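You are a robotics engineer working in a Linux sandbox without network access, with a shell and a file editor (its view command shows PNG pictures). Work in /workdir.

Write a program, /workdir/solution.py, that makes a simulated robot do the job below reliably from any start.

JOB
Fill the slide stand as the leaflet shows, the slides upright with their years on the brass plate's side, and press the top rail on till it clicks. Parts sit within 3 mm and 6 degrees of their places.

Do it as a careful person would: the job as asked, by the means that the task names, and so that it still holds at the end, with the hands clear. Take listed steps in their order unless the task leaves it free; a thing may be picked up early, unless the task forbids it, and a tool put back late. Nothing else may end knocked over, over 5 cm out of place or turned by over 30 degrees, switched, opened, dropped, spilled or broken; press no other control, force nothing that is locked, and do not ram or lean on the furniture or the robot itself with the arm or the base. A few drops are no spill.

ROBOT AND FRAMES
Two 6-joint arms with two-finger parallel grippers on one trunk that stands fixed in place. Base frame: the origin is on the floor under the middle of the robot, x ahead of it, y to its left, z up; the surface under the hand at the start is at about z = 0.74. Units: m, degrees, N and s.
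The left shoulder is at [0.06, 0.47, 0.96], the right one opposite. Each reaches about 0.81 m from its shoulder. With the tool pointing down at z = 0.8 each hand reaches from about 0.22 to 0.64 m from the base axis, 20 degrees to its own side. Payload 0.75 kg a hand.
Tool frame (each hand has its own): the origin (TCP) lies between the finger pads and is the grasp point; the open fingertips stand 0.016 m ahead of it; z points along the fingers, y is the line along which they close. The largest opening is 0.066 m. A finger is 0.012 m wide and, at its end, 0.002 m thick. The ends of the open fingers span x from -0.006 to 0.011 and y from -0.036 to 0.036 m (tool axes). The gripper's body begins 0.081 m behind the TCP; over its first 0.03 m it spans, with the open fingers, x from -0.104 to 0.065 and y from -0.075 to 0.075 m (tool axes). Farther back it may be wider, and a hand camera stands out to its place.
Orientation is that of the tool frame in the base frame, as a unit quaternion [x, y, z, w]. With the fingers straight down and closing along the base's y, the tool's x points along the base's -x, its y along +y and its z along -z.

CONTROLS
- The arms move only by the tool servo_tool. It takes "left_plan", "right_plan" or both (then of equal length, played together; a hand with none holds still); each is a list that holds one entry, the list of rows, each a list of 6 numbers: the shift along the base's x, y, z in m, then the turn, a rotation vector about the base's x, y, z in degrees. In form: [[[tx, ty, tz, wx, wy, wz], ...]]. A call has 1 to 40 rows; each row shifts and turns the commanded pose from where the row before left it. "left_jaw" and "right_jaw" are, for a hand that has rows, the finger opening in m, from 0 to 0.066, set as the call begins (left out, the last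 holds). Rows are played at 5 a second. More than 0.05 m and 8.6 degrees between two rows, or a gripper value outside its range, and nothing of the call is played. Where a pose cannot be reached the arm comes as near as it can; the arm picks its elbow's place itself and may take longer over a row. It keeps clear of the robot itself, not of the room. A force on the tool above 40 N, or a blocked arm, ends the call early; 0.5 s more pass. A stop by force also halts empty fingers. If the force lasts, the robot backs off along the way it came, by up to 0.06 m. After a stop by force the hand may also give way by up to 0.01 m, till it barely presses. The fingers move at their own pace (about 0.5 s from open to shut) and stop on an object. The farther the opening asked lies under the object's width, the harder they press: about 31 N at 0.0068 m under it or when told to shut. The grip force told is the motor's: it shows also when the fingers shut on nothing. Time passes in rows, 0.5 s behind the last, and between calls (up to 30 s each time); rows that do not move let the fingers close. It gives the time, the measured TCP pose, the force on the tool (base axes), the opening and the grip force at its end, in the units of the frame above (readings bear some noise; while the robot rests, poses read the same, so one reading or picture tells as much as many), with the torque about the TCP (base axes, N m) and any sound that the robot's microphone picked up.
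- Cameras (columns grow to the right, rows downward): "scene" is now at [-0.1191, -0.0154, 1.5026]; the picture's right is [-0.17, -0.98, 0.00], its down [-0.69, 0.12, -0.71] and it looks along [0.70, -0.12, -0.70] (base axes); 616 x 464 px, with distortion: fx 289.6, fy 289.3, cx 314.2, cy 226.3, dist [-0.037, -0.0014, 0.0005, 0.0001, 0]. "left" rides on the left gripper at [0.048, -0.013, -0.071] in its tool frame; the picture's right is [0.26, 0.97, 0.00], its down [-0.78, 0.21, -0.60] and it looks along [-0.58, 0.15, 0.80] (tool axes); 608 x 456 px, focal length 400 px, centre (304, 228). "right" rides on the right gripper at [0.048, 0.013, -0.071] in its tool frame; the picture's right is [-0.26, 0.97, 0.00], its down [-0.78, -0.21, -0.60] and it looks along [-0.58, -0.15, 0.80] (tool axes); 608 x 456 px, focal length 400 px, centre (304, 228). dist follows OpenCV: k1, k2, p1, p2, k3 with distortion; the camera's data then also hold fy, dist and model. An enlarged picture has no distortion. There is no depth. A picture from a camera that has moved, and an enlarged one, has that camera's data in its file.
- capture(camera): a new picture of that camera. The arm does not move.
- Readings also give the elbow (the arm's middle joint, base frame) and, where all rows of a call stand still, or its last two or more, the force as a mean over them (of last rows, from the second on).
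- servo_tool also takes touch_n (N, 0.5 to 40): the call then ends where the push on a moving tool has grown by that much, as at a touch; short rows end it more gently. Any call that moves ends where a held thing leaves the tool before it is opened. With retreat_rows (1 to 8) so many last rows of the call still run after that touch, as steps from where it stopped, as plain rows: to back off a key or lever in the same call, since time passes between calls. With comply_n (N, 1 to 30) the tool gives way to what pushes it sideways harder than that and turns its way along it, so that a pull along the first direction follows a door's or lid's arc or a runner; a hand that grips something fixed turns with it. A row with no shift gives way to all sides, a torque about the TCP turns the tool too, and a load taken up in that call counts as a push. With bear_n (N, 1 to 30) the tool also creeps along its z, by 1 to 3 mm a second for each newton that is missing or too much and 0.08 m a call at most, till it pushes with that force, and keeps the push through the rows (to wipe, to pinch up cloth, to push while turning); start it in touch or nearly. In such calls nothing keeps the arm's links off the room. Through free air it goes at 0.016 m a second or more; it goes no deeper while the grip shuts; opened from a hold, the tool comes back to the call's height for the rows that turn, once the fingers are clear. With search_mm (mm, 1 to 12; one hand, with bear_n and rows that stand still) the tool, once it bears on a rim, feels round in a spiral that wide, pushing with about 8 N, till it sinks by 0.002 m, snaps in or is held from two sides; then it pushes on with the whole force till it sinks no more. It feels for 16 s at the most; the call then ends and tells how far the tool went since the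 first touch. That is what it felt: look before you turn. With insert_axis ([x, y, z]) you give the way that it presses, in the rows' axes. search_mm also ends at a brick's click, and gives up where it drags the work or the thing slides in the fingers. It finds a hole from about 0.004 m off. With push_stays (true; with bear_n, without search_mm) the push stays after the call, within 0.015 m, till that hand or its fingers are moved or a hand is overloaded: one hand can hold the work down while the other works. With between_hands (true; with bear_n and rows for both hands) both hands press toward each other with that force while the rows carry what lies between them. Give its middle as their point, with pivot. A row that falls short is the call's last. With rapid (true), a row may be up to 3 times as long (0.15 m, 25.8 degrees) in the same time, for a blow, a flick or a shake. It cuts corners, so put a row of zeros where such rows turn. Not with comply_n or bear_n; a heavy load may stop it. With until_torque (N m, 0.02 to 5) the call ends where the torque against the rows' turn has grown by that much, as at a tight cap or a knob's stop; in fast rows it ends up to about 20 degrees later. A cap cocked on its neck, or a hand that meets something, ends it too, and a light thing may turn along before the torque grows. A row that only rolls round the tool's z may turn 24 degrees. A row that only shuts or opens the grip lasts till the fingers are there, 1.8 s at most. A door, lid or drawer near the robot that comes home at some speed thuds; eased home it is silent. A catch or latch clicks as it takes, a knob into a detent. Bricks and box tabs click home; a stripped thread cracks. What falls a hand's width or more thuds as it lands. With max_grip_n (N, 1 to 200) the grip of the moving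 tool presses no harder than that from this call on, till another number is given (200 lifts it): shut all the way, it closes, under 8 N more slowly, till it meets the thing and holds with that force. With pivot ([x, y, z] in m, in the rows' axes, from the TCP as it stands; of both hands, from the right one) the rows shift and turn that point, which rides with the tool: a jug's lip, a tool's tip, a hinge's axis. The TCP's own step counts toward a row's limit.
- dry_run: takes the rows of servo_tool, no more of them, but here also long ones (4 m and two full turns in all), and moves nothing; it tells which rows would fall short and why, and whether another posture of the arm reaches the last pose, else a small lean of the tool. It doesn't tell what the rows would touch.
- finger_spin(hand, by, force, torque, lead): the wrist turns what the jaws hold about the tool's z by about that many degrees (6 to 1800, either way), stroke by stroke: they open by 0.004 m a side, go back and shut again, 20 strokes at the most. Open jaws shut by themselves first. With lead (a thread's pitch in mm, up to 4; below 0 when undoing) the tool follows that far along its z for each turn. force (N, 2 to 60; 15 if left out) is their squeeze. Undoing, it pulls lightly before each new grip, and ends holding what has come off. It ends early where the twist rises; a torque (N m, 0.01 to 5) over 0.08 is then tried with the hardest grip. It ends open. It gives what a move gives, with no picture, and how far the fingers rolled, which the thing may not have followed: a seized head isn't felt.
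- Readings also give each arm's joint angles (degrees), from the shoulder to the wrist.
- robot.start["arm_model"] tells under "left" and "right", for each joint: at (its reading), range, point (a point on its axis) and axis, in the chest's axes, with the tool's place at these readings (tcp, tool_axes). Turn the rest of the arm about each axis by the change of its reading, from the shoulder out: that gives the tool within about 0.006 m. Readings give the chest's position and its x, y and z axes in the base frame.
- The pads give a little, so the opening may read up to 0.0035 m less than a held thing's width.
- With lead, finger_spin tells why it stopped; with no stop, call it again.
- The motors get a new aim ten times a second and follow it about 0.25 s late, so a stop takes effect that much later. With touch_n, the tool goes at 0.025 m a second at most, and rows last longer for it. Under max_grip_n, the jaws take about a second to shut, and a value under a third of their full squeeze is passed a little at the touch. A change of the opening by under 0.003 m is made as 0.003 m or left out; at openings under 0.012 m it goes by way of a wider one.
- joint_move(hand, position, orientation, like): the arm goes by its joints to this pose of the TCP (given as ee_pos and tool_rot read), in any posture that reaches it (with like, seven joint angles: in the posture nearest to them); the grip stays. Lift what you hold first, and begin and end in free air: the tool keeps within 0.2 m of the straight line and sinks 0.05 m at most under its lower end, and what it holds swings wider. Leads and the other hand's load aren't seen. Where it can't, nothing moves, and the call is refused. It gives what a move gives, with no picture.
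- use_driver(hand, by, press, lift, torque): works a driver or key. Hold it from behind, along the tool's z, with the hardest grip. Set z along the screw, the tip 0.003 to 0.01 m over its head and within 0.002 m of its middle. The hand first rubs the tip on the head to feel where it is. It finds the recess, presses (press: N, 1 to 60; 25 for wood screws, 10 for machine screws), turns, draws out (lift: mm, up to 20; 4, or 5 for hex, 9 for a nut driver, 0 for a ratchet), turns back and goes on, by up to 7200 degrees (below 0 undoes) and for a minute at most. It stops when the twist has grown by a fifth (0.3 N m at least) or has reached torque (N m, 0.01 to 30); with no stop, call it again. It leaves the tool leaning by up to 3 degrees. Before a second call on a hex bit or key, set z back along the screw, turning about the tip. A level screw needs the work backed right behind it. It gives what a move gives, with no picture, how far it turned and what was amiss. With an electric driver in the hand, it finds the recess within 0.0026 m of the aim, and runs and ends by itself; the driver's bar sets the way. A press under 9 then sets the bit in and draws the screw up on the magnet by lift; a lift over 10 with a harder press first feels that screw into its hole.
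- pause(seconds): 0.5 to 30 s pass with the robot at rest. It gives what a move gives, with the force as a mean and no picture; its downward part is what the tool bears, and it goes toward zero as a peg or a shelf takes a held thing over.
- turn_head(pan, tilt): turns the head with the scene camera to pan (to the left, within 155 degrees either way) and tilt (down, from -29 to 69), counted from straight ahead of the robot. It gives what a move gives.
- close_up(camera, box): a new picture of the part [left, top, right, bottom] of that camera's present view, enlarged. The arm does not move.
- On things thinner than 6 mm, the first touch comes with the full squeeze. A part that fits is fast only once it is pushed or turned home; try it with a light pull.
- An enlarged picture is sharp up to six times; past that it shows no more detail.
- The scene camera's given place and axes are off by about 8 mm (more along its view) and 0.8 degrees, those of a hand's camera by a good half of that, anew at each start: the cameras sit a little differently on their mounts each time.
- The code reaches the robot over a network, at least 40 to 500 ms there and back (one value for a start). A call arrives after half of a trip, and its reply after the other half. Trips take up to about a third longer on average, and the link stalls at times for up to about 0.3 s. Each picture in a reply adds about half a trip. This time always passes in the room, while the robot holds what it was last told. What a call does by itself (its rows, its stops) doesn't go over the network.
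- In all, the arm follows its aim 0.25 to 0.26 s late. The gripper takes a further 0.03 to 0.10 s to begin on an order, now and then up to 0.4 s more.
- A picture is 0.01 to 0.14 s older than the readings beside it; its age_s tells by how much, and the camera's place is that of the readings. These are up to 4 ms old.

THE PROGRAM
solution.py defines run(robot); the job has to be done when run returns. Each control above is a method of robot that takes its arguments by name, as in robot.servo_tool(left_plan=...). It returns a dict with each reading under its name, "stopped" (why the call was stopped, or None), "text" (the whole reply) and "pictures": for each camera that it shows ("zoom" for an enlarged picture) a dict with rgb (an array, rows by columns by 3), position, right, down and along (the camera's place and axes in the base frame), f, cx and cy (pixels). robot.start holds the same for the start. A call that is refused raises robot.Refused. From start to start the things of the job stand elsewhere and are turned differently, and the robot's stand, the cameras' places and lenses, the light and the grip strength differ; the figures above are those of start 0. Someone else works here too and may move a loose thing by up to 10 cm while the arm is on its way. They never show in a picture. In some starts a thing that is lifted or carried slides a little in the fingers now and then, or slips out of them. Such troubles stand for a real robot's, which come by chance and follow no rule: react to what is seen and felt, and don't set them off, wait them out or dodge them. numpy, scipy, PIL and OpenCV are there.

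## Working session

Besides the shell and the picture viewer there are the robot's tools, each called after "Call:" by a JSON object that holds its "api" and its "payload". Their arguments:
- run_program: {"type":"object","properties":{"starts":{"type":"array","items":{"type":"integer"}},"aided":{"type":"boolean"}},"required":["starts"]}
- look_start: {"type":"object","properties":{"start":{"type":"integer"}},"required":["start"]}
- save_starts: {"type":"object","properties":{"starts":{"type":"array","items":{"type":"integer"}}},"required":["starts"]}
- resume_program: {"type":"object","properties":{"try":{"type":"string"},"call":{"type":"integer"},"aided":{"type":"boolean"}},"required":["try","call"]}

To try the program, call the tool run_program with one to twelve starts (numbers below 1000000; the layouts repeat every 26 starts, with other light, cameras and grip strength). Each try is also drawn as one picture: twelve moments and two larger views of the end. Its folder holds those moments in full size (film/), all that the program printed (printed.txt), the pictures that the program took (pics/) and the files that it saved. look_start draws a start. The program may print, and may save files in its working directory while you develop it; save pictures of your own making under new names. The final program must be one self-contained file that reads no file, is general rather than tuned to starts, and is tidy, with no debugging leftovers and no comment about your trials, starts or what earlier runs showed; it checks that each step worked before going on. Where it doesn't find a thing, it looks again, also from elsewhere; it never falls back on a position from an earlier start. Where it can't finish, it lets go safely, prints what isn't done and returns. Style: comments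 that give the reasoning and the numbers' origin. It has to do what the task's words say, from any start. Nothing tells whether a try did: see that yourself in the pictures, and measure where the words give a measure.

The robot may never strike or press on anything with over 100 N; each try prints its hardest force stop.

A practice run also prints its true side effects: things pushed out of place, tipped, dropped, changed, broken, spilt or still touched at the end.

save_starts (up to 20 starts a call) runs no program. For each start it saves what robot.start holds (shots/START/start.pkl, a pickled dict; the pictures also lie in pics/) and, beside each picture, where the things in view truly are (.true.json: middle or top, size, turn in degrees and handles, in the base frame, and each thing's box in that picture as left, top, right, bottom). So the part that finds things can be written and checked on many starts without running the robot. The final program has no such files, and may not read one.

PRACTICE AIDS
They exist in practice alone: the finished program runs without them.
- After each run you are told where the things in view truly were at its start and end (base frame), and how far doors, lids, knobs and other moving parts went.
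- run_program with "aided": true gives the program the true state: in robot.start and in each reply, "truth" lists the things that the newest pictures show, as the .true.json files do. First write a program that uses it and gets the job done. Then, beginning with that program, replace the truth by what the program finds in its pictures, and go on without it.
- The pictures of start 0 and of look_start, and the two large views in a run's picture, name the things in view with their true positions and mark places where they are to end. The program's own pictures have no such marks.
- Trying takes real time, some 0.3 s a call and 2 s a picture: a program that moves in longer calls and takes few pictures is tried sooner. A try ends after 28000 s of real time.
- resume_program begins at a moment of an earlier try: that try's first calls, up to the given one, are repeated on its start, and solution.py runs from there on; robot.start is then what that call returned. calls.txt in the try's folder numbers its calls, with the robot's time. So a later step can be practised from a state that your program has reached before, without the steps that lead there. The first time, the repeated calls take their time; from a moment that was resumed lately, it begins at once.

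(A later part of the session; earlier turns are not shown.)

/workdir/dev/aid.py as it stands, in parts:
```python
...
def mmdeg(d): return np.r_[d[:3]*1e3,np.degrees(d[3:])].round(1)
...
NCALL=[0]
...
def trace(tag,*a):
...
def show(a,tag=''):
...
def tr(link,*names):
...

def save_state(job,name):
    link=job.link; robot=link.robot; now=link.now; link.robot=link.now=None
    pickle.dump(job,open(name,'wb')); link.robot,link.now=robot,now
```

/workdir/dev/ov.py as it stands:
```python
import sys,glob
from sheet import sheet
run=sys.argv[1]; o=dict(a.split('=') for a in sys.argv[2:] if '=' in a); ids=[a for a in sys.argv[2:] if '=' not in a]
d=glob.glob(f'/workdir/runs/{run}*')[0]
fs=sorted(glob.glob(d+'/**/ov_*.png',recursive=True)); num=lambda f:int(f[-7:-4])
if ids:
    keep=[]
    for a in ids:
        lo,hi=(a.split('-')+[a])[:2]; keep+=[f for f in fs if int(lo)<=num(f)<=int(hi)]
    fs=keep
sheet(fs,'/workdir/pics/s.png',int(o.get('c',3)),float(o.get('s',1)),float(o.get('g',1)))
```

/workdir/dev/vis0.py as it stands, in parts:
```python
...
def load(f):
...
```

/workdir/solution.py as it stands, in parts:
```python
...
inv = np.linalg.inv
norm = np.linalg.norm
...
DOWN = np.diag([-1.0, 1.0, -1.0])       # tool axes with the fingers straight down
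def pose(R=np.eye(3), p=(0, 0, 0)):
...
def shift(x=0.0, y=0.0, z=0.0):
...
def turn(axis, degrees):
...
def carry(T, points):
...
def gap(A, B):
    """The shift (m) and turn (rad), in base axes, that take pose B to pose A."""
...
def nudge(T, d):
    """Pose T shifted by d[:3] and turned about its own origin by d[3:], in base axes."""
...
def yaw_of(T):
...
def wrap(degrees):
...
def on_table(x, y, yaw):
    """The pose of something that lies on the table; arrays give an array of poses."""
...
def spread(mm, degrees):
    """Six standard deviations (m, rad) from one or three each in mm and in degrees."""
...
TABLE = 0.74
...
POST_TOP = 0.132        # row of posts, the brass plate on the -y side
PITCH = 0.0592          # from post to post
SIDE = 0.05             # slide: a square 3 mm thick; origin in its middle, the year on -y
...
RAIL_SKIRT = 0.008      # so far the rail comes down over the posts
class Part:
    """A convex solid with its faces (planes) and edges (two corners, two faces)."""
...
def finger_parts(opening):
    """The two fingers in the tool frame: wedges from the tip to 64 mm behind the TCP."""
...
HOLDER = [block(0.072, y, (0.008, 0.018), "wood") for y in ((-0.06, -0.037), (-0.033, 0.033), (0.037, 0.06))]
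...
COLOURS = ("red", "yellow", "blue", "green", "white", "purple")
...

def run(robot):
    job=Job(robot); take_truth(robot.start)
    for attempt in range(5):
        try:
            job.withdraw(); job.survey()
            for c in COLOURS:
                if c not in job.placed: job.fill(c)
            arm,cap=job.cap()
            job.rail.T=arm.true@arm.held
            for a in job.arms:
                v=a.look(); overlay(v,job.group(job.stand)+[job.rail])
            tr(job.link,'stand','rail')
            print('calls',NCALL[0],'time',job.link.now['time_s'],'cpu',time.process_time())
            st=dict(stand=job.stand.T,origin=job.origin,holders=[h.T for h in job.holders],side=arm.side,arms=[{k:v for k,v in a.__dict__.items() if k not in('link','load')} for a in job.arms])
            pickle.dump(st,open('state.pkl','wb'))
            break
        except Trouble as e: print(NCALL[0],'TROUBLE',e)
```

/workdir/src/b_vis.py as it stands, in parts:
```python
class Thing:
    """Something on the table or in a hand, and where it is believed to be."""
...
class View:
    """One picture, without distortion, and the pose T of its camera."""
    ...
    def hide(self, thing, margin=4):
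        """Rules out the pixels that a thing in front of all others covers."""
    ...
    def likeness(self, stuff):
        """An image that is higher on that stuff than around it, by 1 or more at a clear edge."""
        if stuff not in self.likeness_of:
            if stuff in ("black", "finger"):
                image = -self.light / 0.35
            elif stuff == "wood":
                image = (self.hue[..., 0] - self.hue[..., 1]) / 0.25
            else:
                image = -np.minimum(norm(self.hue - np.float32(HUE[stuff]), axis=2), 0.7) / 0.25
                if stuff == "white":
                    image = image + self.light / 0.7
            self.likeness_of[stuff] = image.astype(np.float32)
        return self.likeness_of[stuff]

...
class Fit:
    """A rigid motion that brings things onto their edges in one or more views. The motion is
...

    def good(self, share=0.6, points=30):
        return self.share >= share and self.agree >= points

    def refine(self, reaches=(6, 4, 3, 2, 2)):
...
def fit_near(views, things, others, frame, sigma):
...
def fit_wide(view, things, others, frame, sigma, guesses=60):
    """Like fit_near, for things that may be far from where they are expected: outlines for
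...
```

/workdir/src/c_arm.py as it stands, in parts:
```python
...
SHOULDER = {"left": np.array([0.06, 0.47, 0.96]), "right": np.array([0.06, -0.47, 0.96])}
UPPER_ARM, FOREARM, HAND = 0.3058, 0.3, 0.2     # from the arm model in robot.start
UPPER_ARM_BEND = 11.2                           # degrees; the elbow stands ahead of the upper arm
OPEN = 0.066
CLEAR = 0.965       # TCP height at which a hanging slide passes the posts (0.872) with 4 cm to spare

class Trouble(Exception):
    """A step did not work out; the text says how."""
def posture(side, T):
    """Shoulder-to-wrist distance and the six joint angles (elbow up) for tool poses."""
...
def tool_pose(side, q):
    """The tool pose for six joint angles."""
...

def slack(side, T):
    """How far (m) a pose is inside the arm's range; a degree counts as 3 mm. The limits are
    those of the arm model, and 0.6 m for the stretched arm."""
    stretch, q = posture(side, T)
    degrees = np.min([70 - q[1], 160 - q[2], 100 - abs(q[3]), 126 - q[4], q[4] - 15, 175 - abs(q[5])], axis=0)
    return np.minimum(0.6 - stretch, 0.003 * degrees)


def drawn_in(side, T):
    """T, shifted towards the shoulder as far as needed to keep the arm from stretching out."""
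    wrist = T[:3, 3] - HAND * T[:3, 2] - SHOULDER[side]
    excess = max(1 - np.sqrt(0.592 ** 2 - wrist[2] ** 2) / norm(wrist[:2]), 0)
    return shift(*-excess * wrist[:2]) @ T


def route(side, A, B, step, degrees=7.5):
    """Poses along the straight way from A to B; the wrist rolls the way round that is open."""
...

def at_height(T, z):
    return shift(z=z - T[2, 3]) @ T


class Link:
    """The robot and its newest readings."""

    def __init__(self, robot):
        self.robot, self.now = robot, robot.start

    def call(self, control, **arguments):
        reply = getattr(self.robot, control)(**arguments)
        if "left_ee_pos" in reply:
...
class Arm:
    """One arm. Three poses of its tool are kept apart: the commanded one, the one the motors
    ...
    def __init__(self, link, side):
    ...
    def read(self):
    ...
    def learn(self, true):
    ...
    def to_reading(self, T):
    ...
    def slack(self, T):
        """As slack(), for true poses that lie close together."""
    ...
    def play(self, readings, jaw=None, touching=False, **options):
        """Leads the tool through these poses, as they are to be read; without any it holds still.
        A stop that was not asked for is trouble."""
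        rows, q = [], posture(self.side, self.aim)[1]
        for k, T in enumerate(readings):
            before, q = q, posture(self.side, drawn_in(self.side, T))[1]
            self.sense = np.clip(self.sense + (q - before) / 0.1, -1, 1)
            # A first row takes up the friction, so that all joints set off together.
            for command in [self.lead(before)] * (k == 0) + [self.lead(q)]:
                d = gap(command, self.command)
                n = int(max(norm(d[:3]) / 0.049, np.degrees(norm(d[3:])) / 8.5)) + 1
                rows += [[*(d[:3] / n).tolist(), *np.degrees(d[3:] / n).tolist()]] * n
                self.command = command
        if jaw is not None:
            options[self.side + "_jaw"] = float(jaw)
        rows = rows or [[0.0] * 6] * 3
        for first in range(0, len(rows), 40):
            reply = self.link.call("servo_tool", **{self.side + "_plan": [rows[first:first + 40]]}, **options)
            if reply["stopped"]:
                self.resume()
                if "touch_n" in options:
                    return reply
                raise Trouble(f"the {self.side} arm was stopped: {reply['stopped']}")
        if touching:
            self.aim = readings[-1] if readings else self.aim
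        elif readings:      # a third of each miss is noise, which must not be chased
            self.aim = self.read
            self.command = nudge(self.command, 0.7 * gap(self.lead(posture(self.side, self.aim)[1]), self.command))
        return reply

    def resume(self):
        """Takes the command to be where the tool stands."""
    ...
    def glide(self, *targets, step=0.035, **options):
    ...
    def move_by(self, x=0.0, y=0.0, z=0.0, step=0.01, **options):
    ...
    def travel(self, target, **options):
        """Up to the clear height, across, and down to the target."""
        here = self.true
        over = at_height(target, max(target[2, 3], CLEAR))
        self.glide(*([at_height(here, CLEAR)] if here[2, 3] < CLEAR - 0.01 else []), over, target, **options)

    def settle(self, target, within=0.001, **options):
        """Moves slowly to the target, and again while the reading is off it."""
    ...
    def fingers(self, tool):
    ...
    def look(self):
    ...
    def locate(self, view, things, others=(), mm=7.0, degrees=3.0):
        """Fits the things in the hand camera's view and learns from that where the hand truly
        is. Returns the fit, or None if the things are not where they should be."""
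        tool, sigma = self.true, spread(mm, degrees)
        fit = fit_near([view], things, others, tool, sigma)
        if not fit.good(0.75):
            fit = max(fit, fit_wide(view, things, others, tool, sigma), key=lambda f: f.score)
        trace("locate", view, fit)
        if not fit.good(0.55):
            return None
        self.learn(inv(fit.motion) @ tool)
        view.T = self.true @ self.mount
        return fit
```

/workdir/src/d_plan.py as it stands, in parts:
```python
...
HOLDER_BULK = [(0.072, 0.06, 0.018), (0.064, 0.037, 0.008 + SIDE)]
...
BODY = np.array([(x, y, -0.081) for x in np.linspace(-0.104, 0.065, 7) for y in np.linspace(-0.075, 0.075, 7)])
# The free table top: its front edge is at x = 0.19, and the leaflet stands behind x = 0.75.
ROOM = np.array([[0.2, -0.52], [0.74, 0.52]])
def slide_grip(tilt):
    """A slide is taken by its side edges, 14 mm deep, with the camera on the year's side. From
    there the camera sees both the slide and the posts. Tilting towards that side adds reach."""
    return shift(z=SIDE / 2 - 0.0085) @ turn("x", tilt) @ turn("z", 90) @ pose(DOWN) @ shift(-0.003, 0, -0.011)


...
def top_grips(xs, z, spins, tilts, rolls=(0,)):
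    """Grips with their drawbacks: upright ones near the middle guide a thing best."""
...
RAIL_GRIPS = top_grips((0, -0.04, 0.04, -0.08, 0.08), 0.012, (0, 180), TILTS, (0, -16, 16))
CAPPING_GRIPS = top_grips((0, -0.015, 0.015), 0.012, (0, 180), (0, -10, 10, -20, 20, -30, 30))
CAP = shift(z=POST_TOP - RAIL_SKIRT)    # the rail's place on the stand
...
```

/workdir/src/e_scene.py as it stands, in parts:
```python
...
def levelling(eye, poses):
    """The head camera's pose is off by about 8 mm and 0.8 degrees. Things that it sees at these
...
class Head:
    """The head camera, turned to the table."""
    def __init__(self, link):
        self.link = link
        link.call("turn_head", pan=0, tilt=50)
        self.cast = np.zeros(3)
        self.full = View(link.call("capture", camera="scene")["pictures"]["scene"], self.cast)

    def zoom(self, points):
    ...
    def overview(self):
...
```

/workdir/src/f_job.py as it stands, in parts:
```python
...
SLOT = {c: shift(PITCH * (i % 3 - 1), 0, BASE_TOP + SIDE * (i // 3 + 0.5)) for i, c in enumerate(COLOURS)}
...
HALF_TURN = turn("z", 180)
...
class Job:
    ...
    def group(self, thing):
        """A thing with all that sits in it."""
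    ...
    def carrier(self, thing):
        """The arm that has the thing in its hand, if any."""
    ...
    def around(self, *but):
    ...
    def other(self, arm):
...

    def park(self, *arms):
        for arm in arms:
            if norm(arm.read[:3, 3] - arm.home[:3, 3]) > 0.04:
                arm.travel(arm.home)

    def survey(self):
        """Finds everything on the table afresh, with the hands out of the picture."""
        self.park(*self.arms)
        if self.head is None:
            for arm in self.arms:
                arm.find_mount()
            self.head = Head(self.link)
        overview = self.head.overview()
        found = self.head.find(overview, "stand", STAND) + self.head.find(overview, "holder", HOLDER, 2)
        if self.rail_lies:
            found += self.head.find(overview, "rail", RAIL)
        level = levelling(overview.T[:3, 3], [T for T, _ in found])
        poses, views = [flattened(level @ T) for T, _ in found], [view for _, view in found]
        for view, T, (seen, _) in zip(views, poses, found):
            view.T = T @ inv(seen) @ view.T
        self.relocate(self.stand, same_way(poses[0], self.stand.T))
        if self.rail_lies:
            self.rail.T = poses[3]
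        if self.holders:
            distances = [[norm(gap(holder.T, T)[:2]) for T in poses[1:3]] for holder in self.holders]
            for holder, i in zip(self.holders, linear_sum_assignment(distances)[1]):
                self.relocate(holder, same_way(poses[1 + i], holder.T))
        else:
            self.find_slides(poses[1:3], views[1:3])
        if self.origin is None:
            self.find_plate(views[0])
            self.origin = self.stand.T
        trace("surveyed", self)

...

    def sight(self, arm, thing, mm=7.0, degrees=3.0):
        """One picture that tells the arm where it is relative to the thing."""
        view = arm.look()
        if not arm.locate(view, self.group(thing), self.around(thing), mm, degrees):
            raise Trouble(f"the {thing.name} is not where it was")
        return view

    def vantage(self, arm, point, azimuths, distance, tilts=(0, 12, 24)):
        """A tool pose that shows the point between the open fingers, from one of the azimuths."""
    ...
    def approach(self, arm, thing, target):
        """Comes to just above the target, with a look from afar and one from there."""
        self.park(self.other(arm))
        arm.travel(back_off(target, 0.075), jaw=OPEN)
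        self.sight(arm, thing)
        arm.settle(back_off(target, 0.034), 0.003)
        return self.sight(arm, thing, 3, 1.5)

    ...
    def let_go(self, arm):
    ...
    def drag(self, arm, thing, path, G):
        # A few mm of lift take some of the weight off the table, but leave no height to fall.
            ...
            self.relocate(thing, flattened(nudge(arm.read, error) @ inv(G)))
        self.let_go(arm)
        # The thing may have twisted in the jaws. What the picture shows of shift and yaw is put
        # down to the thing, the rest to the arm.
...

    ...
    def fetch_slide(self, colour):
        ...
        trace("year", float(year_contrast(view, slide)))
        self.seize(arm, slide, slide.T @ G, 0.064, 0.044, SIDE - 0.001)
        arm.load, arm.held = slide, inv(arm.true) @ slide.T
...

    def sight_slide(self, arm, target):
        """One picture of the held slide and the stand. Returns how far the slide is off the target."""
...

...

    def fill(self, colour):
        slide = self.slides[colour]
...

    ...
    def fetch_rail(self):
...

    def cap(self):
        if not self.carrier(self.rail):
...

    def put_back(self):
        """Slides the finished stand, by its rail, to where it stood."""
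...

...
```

View /workdir/pics/s.png

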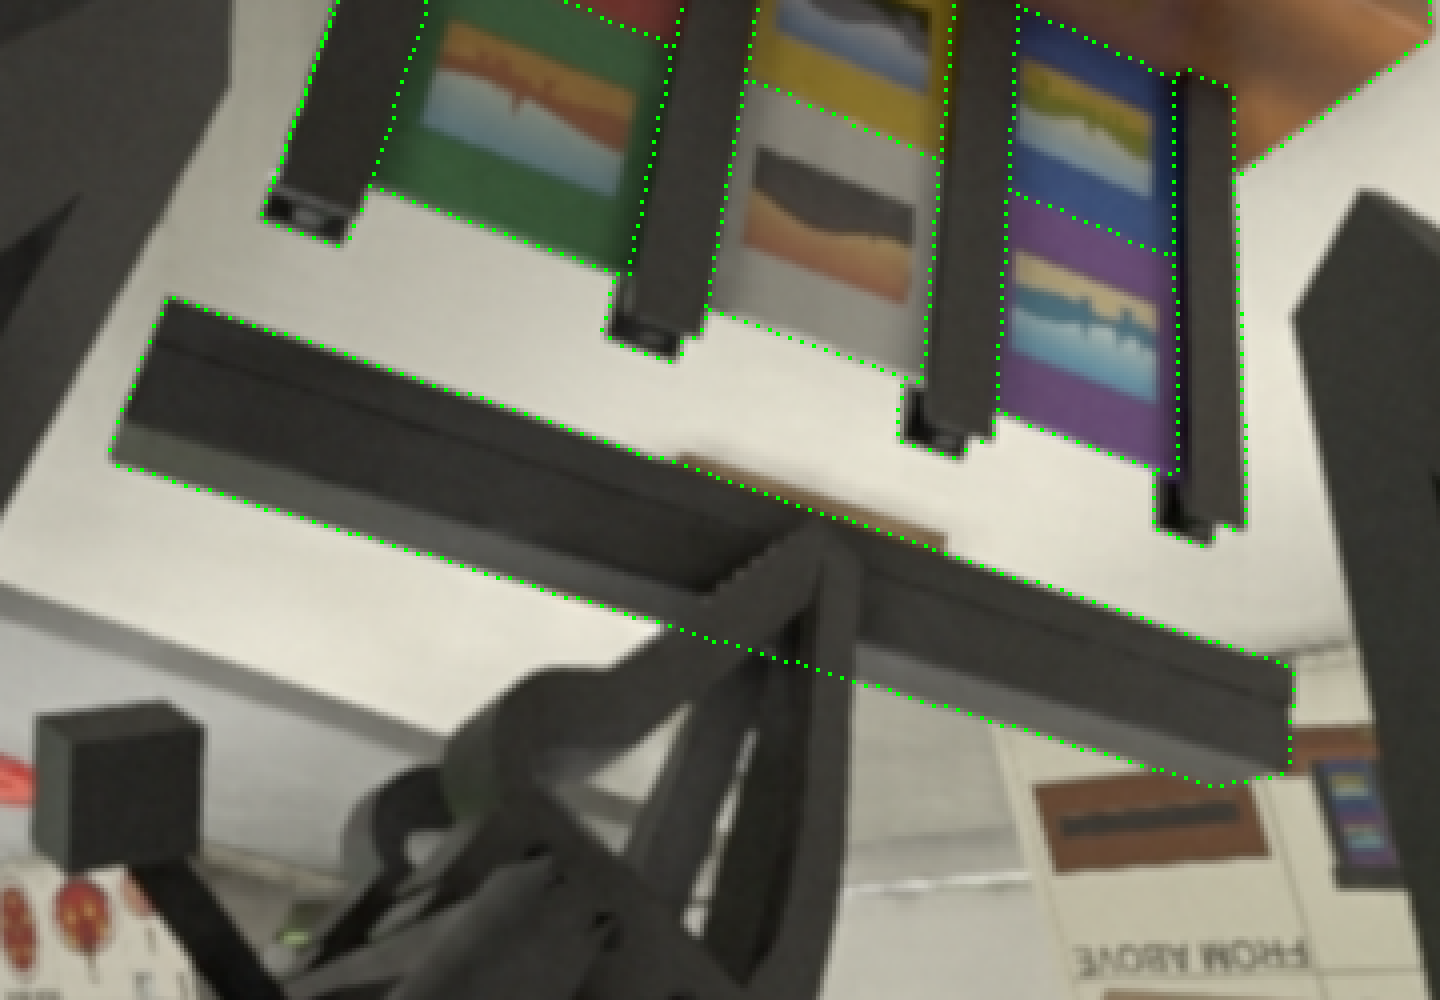

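```bash
cd /workdir; python3 - <<'EOF'
def sub(f,a,b,n=1):
    s=open(f).read(); assert s.count(a)>=1,(f,a); open(f,'w').write(s.replace(a,b))
f='src/c_arm.py'
sub(f,'''def slack(side, T):
    """How far (m) a pose is inside the arm's range; a degree counts as 3 mm. The limits are
    those of the arm model, and 0.6 m for the stretched arm."""
    stretch, q = posture(side, T)
    degrees = np.min([70 - q[1], 160 - q[2], 100 - abs(q[3]), 126 - q[4], q[4] - 15, 175 - abs(q[5])], axis=0)
    return np.minimum(0.6 - stretch, 0.003 * degrees)


def drawn_in(side, T):
    """T, shifted towards the shoulder as far as needed to keep the arm from stretching out."""
    wrist = T[:3, 3] - HAND * T[:3, 2] - SHOULDER[side]
    excess = max(1 - np.sqrt(0.592 ** 2 - wrist[2] ** 2) / norm(wrist[:2]), 0)
    return shift(*-excess * wrist[:2]) @ T
''','''def slack(side, T):
    """How far (m) a pose is inside the arm's range; a degree counts as 3 mm."""
    stretch, q = posture(side, T)
    degrees = np.minimum(q.T - LIMITS[0], LIMITS[1] - q.T).T.min(0)
    return np.minimum(STRETCH - stretch, 0.003 * degrees)


def joints(side, T):
    """The joint angles for T, or for a pose near it that is within the arm's range."""
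    wrist = T[:3, 3] - HAND * T[:3, 2] - SHOULDER[side]
    excess = max(1 - np.sqrt((STRETCH - 0.008) ** 2 - wrist[2] ** 2) / norm(wrist[:2]), 0)
    return np.clip(posture(side, shift(*-excess * wrist[:2]) @ T)[1], LIMITS[0] + 2, LIMITS[1] - 2)
''')
sub(f,'''OPEN = 0.066
''','''STRETCH = 0.6                                   # shoulder to wrist, with the arm all but straight
# The joints' ranges; the wrist stays 15 degrees bent, as it would flip over when straight.
LIMITS = np.array([[-170, -90, 0, -100, 15, -175], [170, 70, 160, 100, 126, 175]])
OPEN = 0.066
''')
sub(f,'''def at_height(T, z):
    return shift(z=z - T[2, 3]) @ T
''','''def at_height(T, z):
    return shift(z=z - T[2, 3]) @ T


def swing(side, A, B):
    """Poses from A to B by even steps of the joints, which unlike the straight way never leave
    the arm's range. None is lower than both ends."""
    a, b, d = joints(side, A), joints(side, B), gap(B, A)
    n = int(max(norm(d[:3]) / 0.038, np.degrees(norm(d[3:])) / 7.5, np.abs(b - a).max() / 8)) + 1
    poses = [tool_pose(side, q) for q in np.linspace(a, b, n + 1)[1:]]
    return [at_height(T, max(T[2, 3], min(A[2, 3], B[2, 3]))) for T in poses]
''')
sub(f,"posture(self.side, drawn_in(self.side, T))[1]","joints(self.side, T)")
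sub(f,'''                raise Trouble(f"the {self.side} arm was stopped: {reply['stopped']}")
''','''                raise Trouble(f"the {self.side} arm was stopped: {reply['stopped']}")
            if "out of reach" in reply["text"]:     # the robot has then cut the command short
                self.resume()
                if norm(gap(self.read, tool_pose(self.side, q)) / spread(25, 10)) > 1:
                    raise Trouble(f"the {self.side} arm fell short of its aim")
                return reply
''')
sub(f,'''        here = self.true
        over = at_height(target, max(target[2, 3], CLEAR))
        self.glide(*([at_height(here, CLEAR)] if here[2, 3] < CLEAR - 0.01 else []), over, target, **options)
''','''        target = self.to_reading(target)
        up, over = (at_height(T, max(T[2, 3], CLEAR)) for T in (self.aim, target))
        self.play(route(self.side, self.aim, up, 0.035) + swing(self.side, up, over)
                  + route(self.side, over, target, 0.035), **options)

    def relax(self):
        """Brings the command to where the tool stands, so that it neither pushes nor pulls."""
        self.aim, self.sense = self.read, np.zeros(6)
        self.play([self.aim], touching=True)

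    def park(self):
        if norm(self.read[:3, 3] - self.home[:3, 3]) > 0.04:
            try:
                self.travel(self.home)
            except Trouble:
                if self.read[2, 3] > CLEAR - 0.03:      # in free air the robot may find its own way
                    self.link.call("joint_move", hand=self.side, position=self.home[:3, 3].tolist(),
                                   orientation=Rotation.from_matrix(DOWN).as_quat().tolist())
                    self.resume()
                raise
''')
sub(f,'''        fit = fit_near([view], things, others, tool, sigma)
        if not fit.good(0.75):
            fit = max(fit, fit_wide(view, things, others, tool, sigma), key=lambda f: f.score)
        trace("locate", view, fit)
        if not fit.good(0.55):
''','''        fit = fit_either(view, things, others, tool, sigma, sigma)
        trace("locate", view, fit)
        if not fit.good():
''')
f='src/b_vis.py'
sub(f,"def good(self, share=0.6, points=30):","def good(self, share=0.5, points=30):")
sub(f,'''                image = -self.light / 0.35
''','''                image = -self.light / 0.35 - norm(self.hue, axis=2) / 0.4
''')
s=open(f).read()
s+='''

def fit_either(view, things, others, frame, near, far):
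    """The near fit if it is convincing, else the better of it and the wide one."""
    fit = fit_near([view], things, others, frame, near)
    return fit if fit.good(0.78) else max(fit, fit_wide(view, things, others, frame, far), key=lambda f: f.score)
'''
open(f,'w').write(s)
f='src/d_plan.py'
sub(f,'''    """A slide is taken by its side edges, 14 mm deep, with the camera on the year's side. From
    there the camera sees both the slide and the posts. Tilting towards that side adds reach."""
    return shift(z=SIDE / 2 - 0.0085) @ turn''','''    """A slide is taken by its side edges, with the camera on the year's side: from there it
    sees both the slide and the posts. The grip is 29 mm deep, which leaves 21 mm to go into the
    grooves. Tilting towards the camera's side adds reach."""
    return shift(z=0.002) @ turn''')
sub(f,"CAPPING_GRIPS = top_grips((0, -0.015, 0.015), 0.012,","CAPPING_GRIPS = top_grips((0, -0.015, 0.015), 0.009,")
f='src/f_job.py'
sub(f,'''    def park(self, *arms):
        for arm in arms:
            if norm(arm.read[:3, 3] - arm.home[:3, 3]) > 0.04:
                arm.travel(arm.home)

''','')
sub(f,"        self.park(*self.arms)\n","        for arm in self.arms:\n            arm.park()\n")
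sub(f,"self.park(self.other(arm))","self.other(arm).park()")
sub(f,'''        view = arm.look()
        if not arm.locate(view, self.group(thing), self.around(thing), mm, degrees):
            raise Trouble(f"the {thing.name} is not where it was")
        return view
''','''        view = view or arm.look()
        things, others = self.group(thing), self.around(thing)
        fit = arm.locate(view, things, others, mm, degrees)
        if fit and thing is self.stand and not fit.good(0.85):
            # Had it been pushed along by one post's pitch, most of the outline would still fit.
            rivals = [Fit([view], things, others, thing.T, spread([2, 0.5, 0.5], 0.3), [0] * 6) for _ in range(2)]
            for rival, x in zip(rivals, (-PITCH, PITCH)):
                rival.things = [Thing(t.name, t.parts, thing.T @ shift(x) @ inv(thing.T) @ t.T) for t in things]
            fit = all(rival.refine((3, 2)).share < fit.share for rival in rivals)
        if not fit:
            raise Trouble(f"the {thing.name} is not where it was")
        return view
''')
sub(f,"def sight(self, arm, thing, mm=7.0, degrees=3.0):","def sight(self, arm, thing, mm=7.0, degrees=3.0, view=None):")
sub(f,'''        self.let_go(arm)
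        # The thing may''','''        arm.relax()
        self.let_go(arm)
        # The thing may''')
sub(f,"fit.good(0.55)","fit.good()")
sub(f,"slide.T @ G, 0.064, 0.044","slide.T @ G, 0.061, 0.044")
a=open(f).read(); i=a.index("    def sight_slide"); j=a.index("    def fill(")
a=a[:i]+'''    def sight_slide(self, arm, target, mm=2.5, degrees=1.0):
        """One picture of the held slide and the stand. Returns how far the slide is off the target."""
        view, slide = arm.look(), arm.load
        slide.T = arm.true @ arm.held
        # It can slip in the jaws' plane, and turn about the line of closing.
        fit = fit_either(view, [slide], self.group(self.stand), slide.T, spread(1.5, [3, 1.5, 1.5]), spread([2, 2, 6], [8, 3, 3]))
        trace("held", view, fit)
        if not fit.good():
            raise Trouble(f"the {slide.name} slide is not seen in the hand")
        slide.T = fit.motion @ slide.T
        arm.held = inv(arm.true) @ slide.T
        view.hide(slide)
        self.sight(arm, self.stand, mm, degrees, view)
        slide.T = arm.true @ arm.held
        return gap(inv(target) @ slide.T, np.eye(4))

    def feed(self, arm, mouth):
        """Lowers the held slide into the grooves under mouth, which take it within 2.5 mm."""
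        self.other(arm).park()
        # For the first look the hand is held more upright, or the stand would be out of its view.
        tilt = np.degrees(np.arcsin(arm.held[2, 1]))
        arm.travel(shift(z=0.03) @ mouth @ turn("x", np.clip(tilt, -12, 12) - tilt) @ inv(arm.held))
        self.sight_slide(arm, mouth, 7, 3)
        for _ in range(6):
            arm.settle(shift(z=0.006) @ mouth @ inv(arm.held))
            off = self.sight_slide(arm, mouth)
            trace("over", off)
            if np.abs(off[:2]).max() > 0.0013 or norm(off[3:]) > np.radians(2):
                continue
            # Down till the fingertips are 4 mm above the posts.
            tool = mouth @ inv(arm.held)
            room = min(carry(tool, p.corners)[:, 2].min() for p in finger_parts(SIDE)) - TABLE - POST_TOP - 0.004
            arm.glide(shift(z=-min(room, 0.018)) @ tool, step=0.006)
            off = self.sight_slide(arm, mouth)
            trace("in", off)
            if off[2] < -0.007 and np.abs(off[:2]).max() < 0.0025:
                return
        raise Trouble(f"the {arm.load.name} slide does not go into its grooves")

'''+a[j:]
i=a.index("    def cap(self)"); j=a.index("    def put_back(")
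a=a[:i]+'''    def sight_rail(self, arm, cap, mm, degrees):
        """How far the held rail is off its place. The other hand's camera shows how it stands
        along the row and in height, its own and the head's how it stands across. Each view
        counts by how sharply it fixes both the rail and the stand."""
        rail, stand, watcher = self.rail, self.group(self.stand), self.other(arm)
        rail.T = arm.true @ arm.held
        side_view = watcher.look()
        side_view.hide(arm.fingers(arm.true))
        self.sight(watcher, self.stand, view=side_view)
        fit = fit_either(side_view, [rail], stand, rail.T, spread(mm, degrees), spread(6, 3))
        trace("rail", side_view, fit)
        if not fit.good():
            raise Trouble("the rail is not seen in the hand")
        rail.T = fit.motion @ rail.T
        own_view, corners = arm.look(), np.vstack([carry(t.T, p.corners) for t in (rail, self.stand) for p in t.parts])
        own_view.T = rail.T @ inv(arm.held) @ arm.mount
        head_view = View(self.head.zoom(corners), self.head.cast)
        head_view.T = self.head.level @ head_view.T
        head_view.hide(Thing("hand", finger_parts(0.02) + [HAND_BODY], rail.T @ inv(arm.held)))
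        sigma = spread(8, 3)
        weights, total = np.diag(sigma ** -2.0), np.zeros(6)
        for view in (side_view, own_view, head_view):
            still = fit_either(view, stand, [rail], rail.T, sigma, sigma)
            if view is head_view:
                view.T, still.d = inv(still.motion) @ view.T, np.zeros(6)
            held = fit_either(view, [rail], stand, rail.T, sigma, sigma)
            trace("  still", view, still)
            trace("  held", view, held)
            if still.good(0.45, 15) and held.good(0.45, 15):
                weight = inv(inv(still.information) + inv(held.information))
                trace("  view", held.d - still.d, np.sqrt(np.diag(inv(weight))))
                weights, total = weights + weight, total + weight @ (held.d - still.d)
            if view is own_view and held.good():
                arm.held = inv(view.T @ inv(arm.mount)) @ held.motion @ rail.T
        rail.T = rail.T @ nudge(np.eye(4), np.linalg.solve(weights, total))
        arm.learn(rail.T @ inv(arm.held))
        trace("  sd", np.sqrt(np.diag(inv(weights))))
        return gap(inv(cap) @ rail.T, np.eye(4))

    def watch(self, watcher, cap):
        """Brings the free hand to where it sees the stand from the side, clear of the other arm."""
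        own, others = (np.degrees(np.arctan2(*(SHOULDER[a.side] - cap[:3, 3])[1::-1]))
                       for a in (watcher, self.other(watcher)))
        sides = yaw_of(self.stand.T) + np.array([-135, -120, -105, -90, -75, -60, -45, 45, 60, 75, 90, 105, 120, 135])
        sides = sorted(sides, key=lambda a: abs(wrap(a - own)) + 2 * max(100 - abs(wrap(a - others)), 0))[:3]
        watcher.travel(self.vantage(watcher, cap[:3, 3], sides, 0.29), jaw=OPEN)

    def cap(self):
        if not self.carrier(self.rail):
            self.fetch_rail()
        arm = self.carrier(self.rail)
        cap = max((self.stand.T @ CAP, self.stand.T @ CAP @ HALF_TURN), key=lambda T: arm.slack(T @ inv(arm.held)))
        arm.travel(shift(z=0.035) @ cap @ inv(arm.held))
        self.watch(self.other(arm), cap)
        self.seat_rail(arm, cap)

    def seat_rail(self, arm, cap):
        trace("rail", self.sight_rail(arm, cap, 6, 3))
        for _ in range(6):
            arm.settle(shift(z=RAIL_SKIRT + 0.005) @ cap @ inv(arm.held))
            off = self.sight_rail(arm, cap, 2.5, 1.5)
            trace("rail over", off)
            # The skirt has 3 mm of play all round; the ends are 0.1 m from the middle.
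            if max(abs(off[0]), abs(off[1]) + 0.1 * abs(off[5])) > 0.0016 or abs(off[4]) > np.radians(1.5):
                continue
            arm.glide(cap @ inv(arm.held), step=0.005)
            off = self.sight_rail(arm, cap, 2.5, 1.5)
            trace("rail on", off)
            if off[2] + 0.09 * abs(off[4]) < RAIL_SKIRT - 0.001:
                return
        raise Trouble("the rail does not go over the posts")

'''+a[j:]
a=a.replace('''        level = levelling(overview.T[:3, 3], [T for T, _ in found])
''','''        level = self.head.level = levelling(overview.T[:3, 3], [T for T, _ in found])
''')
open(f,'w').write(a)
sub('src/e_scene.py',"        self.cast = np.zeros(3)\n","        self.cast, self.level = np.zeros(3), np.eye(4)\n")
sub('src/d_plan.py',"# The free table top","HAND_BODY = Part(np.vstack([BODY, BODY * [1, 1, 3]]), \"finger\")\n# The free table top")
s=open('dev/aid.py').read()
s=s[:s.index('def save_state')]+'''
def save_state(job,name):
    st=dict(stand=job.stand.T,rail=job.rail.T,origin=job.origin,holders=[h.T for h in job.holders],placed=job.placed,capped=job.capped,
        seat={c:job.holders.index(h) for c,h in job.seat.items()},slides={c:s.T for c,s in job.slides.items()},
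        head=(job.head.cast,job.head.level),
        arms=[{**{k:v for k,v in a.__dict__.items() if k not in('link','load')},'load':a.load and a.load.name} for a in job.arms],ncall=NCALL[0])
    pickle.dump(st,open(name,'wb'))
def load_state(robot,name):
    st=pickle.load(open(name,'rb')); job=Job.__new__(Job); link=Link(robot)
    _init=Arm.__init__; Arm.__init__=lambda a,l,s:a.__dict__.update(link=l,side=s); Job.__init__(job,robot); Arm.__init__=_init
    job.stand.T=st['stand']; job.rail.T=st.get('rail'); job.origin=st['origin']; job.placed=st.get('placed',list(COLOURS)); job.capped=st.get('capped',False)
    job.holders=[Thing('holder',HOLDER,T,HOLDER_BULK) for T in st['holders']]
    job.seat={c:job.holders[i] for c,i in st.get('seat',{}).items()}
    for c in COLOURS: job.slides[c].T=st['slides'][c] if 'slides' in st else job.stand.T@SLOT[c]
    for a,d in zip(job.arms,st['arms']):
        a.__dict__.update(d); n=d.get('load','rail' if a.side==st.get('side') else None); a.load=n and {**job.slides,'rail':job.rail}[n]
    NCALL[0]=st.get('ncall',0)
    job.head=Head(job.link)
    if 'head' in st: job.head.cast,job.head.level=st['head']
    else: job.head.overview()
    return job
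'''
open('dev/aid.py','w').write(s)
EOF
cp runs/012_start12/state.pkl dev/state12.pkl
python3 - <<'EOF'
import base64
b=base64.b64encode(open('/workdir/dev/state12.pkl','rb').read()).decode()
open('/workdir/dev/e9.py','w').write('''
def run(robot):
    import base64
    open('st.pkl','wb').write(base64.b64decode(%r))
    job=load_state(robot,'st.pkl'); arm=job.carrier(job.rail)
    cap = max((job.stand.T @ CAP, job.stand.T @ CAP @ HALF_TURN), key=lambda T: arm.slack(T @ inv(arm.held)))
    try:
        job.seat_rail(arm,cap); tr(job.link,'stand','rail')
        for n in (8,8,8,8):
            r=arm.move_by(z=-0.006,step=0.003,touching=True); show(arm,'press')
            if 'click' in r['text']: break
        tr(job.link,'stand','rail')
        arm.relax(); show(arm,'relaxed')
        print(mmdeg(job.sight_rail(arm,cap,2,1)))
        job.let_go(arm); job.capped=True; job.rail.T=cap
        job.put_back()
        for a in job.arms: a.park()
    except Trouble as e: print(NCALL[0],'TROUBLE',e)
'''%b)
EOF
python3 dev/build.py aid.py e9.py; python3 -m py_compile solution.py; python3 -c "
import sys; sys.path.insert(0,'dev')
from dv import *
T=on_table(np.array([.3,.4]),0.1,10)@shift(z=.1)@pose(DOWN); print(slack('left',T),slack('left',T[0]),joints('left',T[0]))
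G=slide_grip(30); h=inv(G); t=np.degrees(np.arcsin(h[2,1])); print(t, (turn('x',np.clip(t,-12,12)-t)@G)[:3,2], G[:3,2])"
```

```text
[0.1275 0.0912] 0.12750420073342147 [-57.0306  26.736   95.7626   0.      57.5014 -67.0306]
29.999999999999993 [ 0.      0.2079 -0.9781] [ 0.     0.5   -0.866]
```

Call:
{"api": "resume_program", "payload": {"try": "012_start12", "call": 180, "aided": true}}

```text
start 12: the program ran to its end; ended at 418 s after 36 calls; force stops 0; side effects: sv rail is still touched; picture: runs/013_start12/film.png
truly, at the start (base frame, m): slide stand middle [0.379, 0.036, 0.806], turned 85.0 degrees; red framed slide middle [0.584, -0.28, 0.773], turned -71.0 degrees; yellow framed slide middle [0.597, 0.213, 0.773], turned -120.0 degrees; blue framed slide middle [0.556, 0.281, 0.773], turned -120.0 degrees; green framed slide middle [0.638, -0.221, 0.773], turned -71.0 degrees; white framed slide middle [0.56, -0.208, 0.773], turned -71.0 degrees; purple framed slide middle [0.518, 0.215, 0.773], turned -120.0 degrees; top rail middle [0.553, -0.026, 0.749], turned 75.0 degrees; slide holder middle [0.605, -0.232, 0.749], turned -71.0 degrees
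truly, at the end (base frame, m): slide stand middle [0.345, 0.072, 0.806], turned 18.0 degrees; red framed slide middle [0.288, 0.054, 0.787], turned 18.0 degrees; yellow framed slide middle [0.345, 0.072, 0.787], turned 18.0 degrees; blue framed slide middle [0.4, 0.089, 0.787], turned 18.0 degrees; green framed slide middle [0.289, 0.053, 0.837], turned 18.0 degrees; white framed slide middle [0.345, 0.072, 0.837], turned 19.0 degrees; purple framed slide middle [0.401, 0.09, 0.837], turned 18.0 degrees; top rail middle [0.341, 0.07, 0.885], turned 18.0 degrees; slide holder middle [0.567, 0.23, 0.749], turned -120.0 degrees; slide holder middle [0.603, -0.233, 0.749], turned -71.0 degrees
31   held rail 0.94/18 [-1.5  2.3 -2.4 -1.7 -0.3 -0.3]
 22   view [-1.5  2.3 -2.4 -1.7 -0.3 -0.3] [4.8 2.2 7.  1.6 3.  1.1]
 22   sd [0.2 0.4 0.2 0.7 0.1 0.2]
 22 rail over [-2.2  1.8 14.4  0.8 -0.2 -0. ]
 25 ov32 locate stand 0.84/446 [ 0.  -0.3  0.1 -0.1  0.1 -0. ]
 25 ov33 rail rail 0.85/91 [-1.8 -1.3 -1.6  0.4  0.3 -0.4]
 27 ov34   still stand 0.88/421 [-0. -0.  0.  0.  0. -0.]
 27 ov35   held rail 0.96/94 [-3.1  2.1  1.   1.1 -0.4  0.8]
 27   view [-3.1  2.1  1.   1.1 -0.4  0.8] [0.2 1.7 0.8 1.4 0.5 0.9]
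 27 ov36   still stand 0.87/61 [-11.6  -3.3   5.2   0.2   2.   -0.2]
 27 ov37   held rail 0.98/82 [ 6.3 -0.5 -1.1  0.8 -0.4  0.2]
 27   view [17.9  2.8 -6.3  0.6 -2.4  0.5] [5.5 0.9 3.  2.1 1.7 0.3]
 27 ov38   still stand 0.63/186 [0. 0. 0. 0. 0. 0.]
 27 ov39   held rail 0.95/19 [-3.8  1.4 -4.  -2.5 -0.7  0.9]
 27   view [-3.8  1.4 -4.  -2.5 -0.7  0.9] [4.9 2.1 7.  1.5 3.  1.2]
 27   sd [0.2 0.3 0.2 0.6 0.1 0.2]
 27 rail over [-1.8  0.9 13.  -0.5 -0.4  0.7]
 30 ov40 locate stand 0.85/446 [ 0.2 -0.  -0.1  0.   0.  -0. ]
 30 ov41 rail rail 0.80/89 [1.3 0.3 0.5 0.4 0.1 0.3]
 32 ov42   still stand 0.88/427 [-0.  -0.1 -0.   0.  -0.   0. ]
 32 ov43   held rail 0.79/90 [ 1.1  0.1  0.   0.3  0.2 -0.4]
 32   view [ 1.1  0.2  0.   0.3  0.2 -0.4] [3.8 3.7 1.7 2.2 0.6 1.3]
 32 ov44   still stand 0.65/104 [-3.  -2.6  0.3  0.   1.8  2.3]
 32 ov45   held rail 0.95/85 [ 3.4  0.  -0.   0.1 -0.  -0. ]
 32   view [ 6.4  2.7 -0.3  0.  -1.9 -2.3] [5.9 0.6 3.4 2.  2.  0.3]
 32 ov46   still stand 0.60/201 [0. 0. 0. 0. 0. 0.]
 32 ov47   held rail 0.89/18 [-6.5 -0.  -5.2 -2.4 -1.   0.4]
 32   view [-6.5 -0.  -5.2 -2.4 -1.   0.4] [4.3 2.2 7.  1.5 2.8 1.2]
 32   sd [0.8 0.3 0.2 0.7 0.1 0.2]
 32 rail over [ 6.2 -0.4 13.5  0.9 -0.1 -0.2]
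 34 ov48 locate stand 0.83/446 [-0.1 -0.2 -0.1 -0.1  0.  -0. ]
 34 ov49 rail rail 0.93/92 [-7.8 -0.5 -1.5  0.3  0.4 -0.2]
 36 ov50   still stand 0.88/417 [-0.  -0.1 -0.   0.  -0.   0. ]
 36 ov51   held rail 0.93/92 [-0.   0.1  0.   0.1  0.  -0. ]
 36   view [-0.   0.1  0.1  0.   0.  -0. ] [0.2 1.7 0.8 1.4 0.5 0.9]
 36 ov52   still stand 0.67/89 [-12.4  -3.3   6.    0.6   4.4   1.6]
 36 ov53   held rail 0.94/83 [ 8.  -0.2 -0.3  0.2  0.2 -0.1]
 36   view [20.3  3.2 -6.2 -0.4 -4.2 -1.7] [6.  0.8 3.5 1.9 1.9 0.3]
 36 ov54   still stand 0.66/154 [0. 0. 0. 0. 0. 0.]
 36 ov55   held rail 1.00/14 [-1.3 -0.6 -2.7 -2.6 -0.6 -0.3]
 36   sd [0.2 0.4 0.3 0.8 0.1 0.2]
 36 rail over [-4.4  0.5 11.4 -1.2  0.  -0.5]
36 TROUBLE the rail does not go over the posts
```

```bash
cd /workdir/dev; head -45 ../runs/013_start12/printed.txt; python3 ov.py 013_start12 3 4 6 11 12 14 41 44 46 c=3
```

```text
  4 ov0 locate stand 0.88/442 [-0.8 -1.9 -0.5 -0.8 -0.6 -0.4]
  4 ov1 rail rail 0.91/112 [ 0.5 -3.2 -1.3  2.6 -0.5 -0.2]
  6 ov2   still stand 0.88/442 [-0. -0. -0.  0. -0.  0.]
  6 ov3   held rail 0.91/112 [-0.2  0.5  0.2  0.4  0.1 -0.1]
  6   view [-0.2  0.5  0.2  0.4  0.1 -0.1] [3.6 4.  1.5 2.  0.5 1.1]
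  6 ov4   still stand 0.79/38 [ 1.1  5.9 -1.5 -0.7 -0.7  0.2]
  6 ov5   held rail 0.88/106 [ 6.5 -0.3  0.6  1.7  0.9  0.1]
  6   view [ 5.4 -6.2  2.2  2.5  1.6 -0.1] [7.3 0.5 5.9 2.  1.5 0.9]
  6 ov6   still stand 0.51/241 [0. 0. 0. 0. 0. 0.]
  6 ov7   held rail 0.95/22 [-3.8  4.9 -3.3 -0.6 -0.4  0.3]
  6   view [-3.8  4.9 -3.3 -0.6 -0.4  0.3] [4.3 1.4 6.9 1.5 2.6 0.7]
  6   sd [0.5 0.2 0.2 0.6 0.1 0.2]
  6 rail [ 7.3 -5.2 31.9  1.3  0.6 -2.8]
  8 ov8 locate stand 0.83/442 [-0.3 -0.  -0.1  0.1  0.1  0.1]
  8 ov9 rail rail 0.88/94 [-0.2  1.6  0.1 -0.8 -0.2  0.9]
 10 ov10   still stand 0.87/418 [-0.  0.  0.  0. -0.  0.]
 10 ov11   held rail 0.92/96 [-3.4  1.3  0.7 -0.2 -0.8  1.6]
 10   view [-3.4  1.3  0.7 -0.2 -0.8  1.6] [3.2 3.3 1.6 2.3 0.6 1.2]
 10 ov12   still stand 1.00/25 [-0.6 -7.4 -1.3 -0.9  0.3 -2.1]
 10 ov13   held rail 0.84/94 [ 1.9 -0.1 -0.  -0.5  0.4 -0.2]
 10   view [2.5 7.3 1.3 0.4 0.  1.9] [7.8 3.7 6.8 2.6 2.  0.6]
 10 ov14   still stand 0.59/186 [0. 0. 0. 0. 0. 0.]
 10 ov15   held rail 0.75/28 [-10.1   7.4  -7.   -0.5  -0.7   2.6]
 10   view [-10.1   7.4  -7.   -0.5  -0.7   2.6] [4.8 1.5 7.  1.5 2.9 0.7]
 10   sd [1.  0.7 0.4 0.7 0.2 0.3]
 10 rail over [-7.2  7.6 16.6 -0.2 -1.   2.5]
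 14 ov16 locate stand 0.84/445 [-0.4  0.4 -0.3  0.   0.   0. ]
 14 ov17 rail rail 0.88/89 [ 0.2 -0.4  0.   0.4 -0.2  0.3]
 16 ov18   still stand 0.88/417 [-0. -0. -0.  0. -0.  0.]
 16 ov19   held rail 0.88/89 [-0.5  0.3  0.1  0.3 -0.1  0.2]
 16   view [-0.5  0.4  0.2  0.3 -0.1  0.2] [3.4 3.6 1.7 2.2 0.6 1.2]
 16 ov20   still stand 1.00/32 [-0.  -4.  -3.1  1.3  0.3  0.3]
 16 ov21   held rail 0.90/97 [-0.7  0.4 -0.1  2.1 -1.1  0.7]
 16   view [-0.7  4.4  3.   0.8 -1.4  0.3] [6.  2.7 3.5 2.2 2.  0.6]
 16 ov22   still stand 0.59/187 [0. 0. 0. 0. 0. 0.]
 16 ov23   held rail 0.94/17 [-5.   4.6 -3.5 -0.8 -0.4  0.6]
 16   view [-5.   4.6 -3.5 -0.8 -0.4  0.6] [4.9 2.3 7.1 1.9 3.  1.1]
 16   sd [1.1 0.8 0.4 0.8 0.2 0.3]
 16 rail over [-3.2  3.2 13.4  0.7 -0.7  0.9]
 20 ov24 locate stand 0.85/445 [-0.  0.  0. -0. -0. -0.]
 20 ov25 rail rail 0.99/87 [-2.6  0.5  1.4  0.9 -0.4  1. ]
 22 ov26   still stand 0.88/422 [ 0.  -0.1 -0.   0.   0.  -0. ]
 22 ov27   held rail 0.99/92 [-0.1  1.1  0.5  1.   0.2 -0.4]
 22   view [-0.1  1.1  0.5  1.   0.2 -0.4] [0.2 1.6 0.7 1.3 0.4 0.9]
 22 ov28   still stand 0.83/59 [-10.   -2.3   3.3   0.8   0.5   1. ]
```

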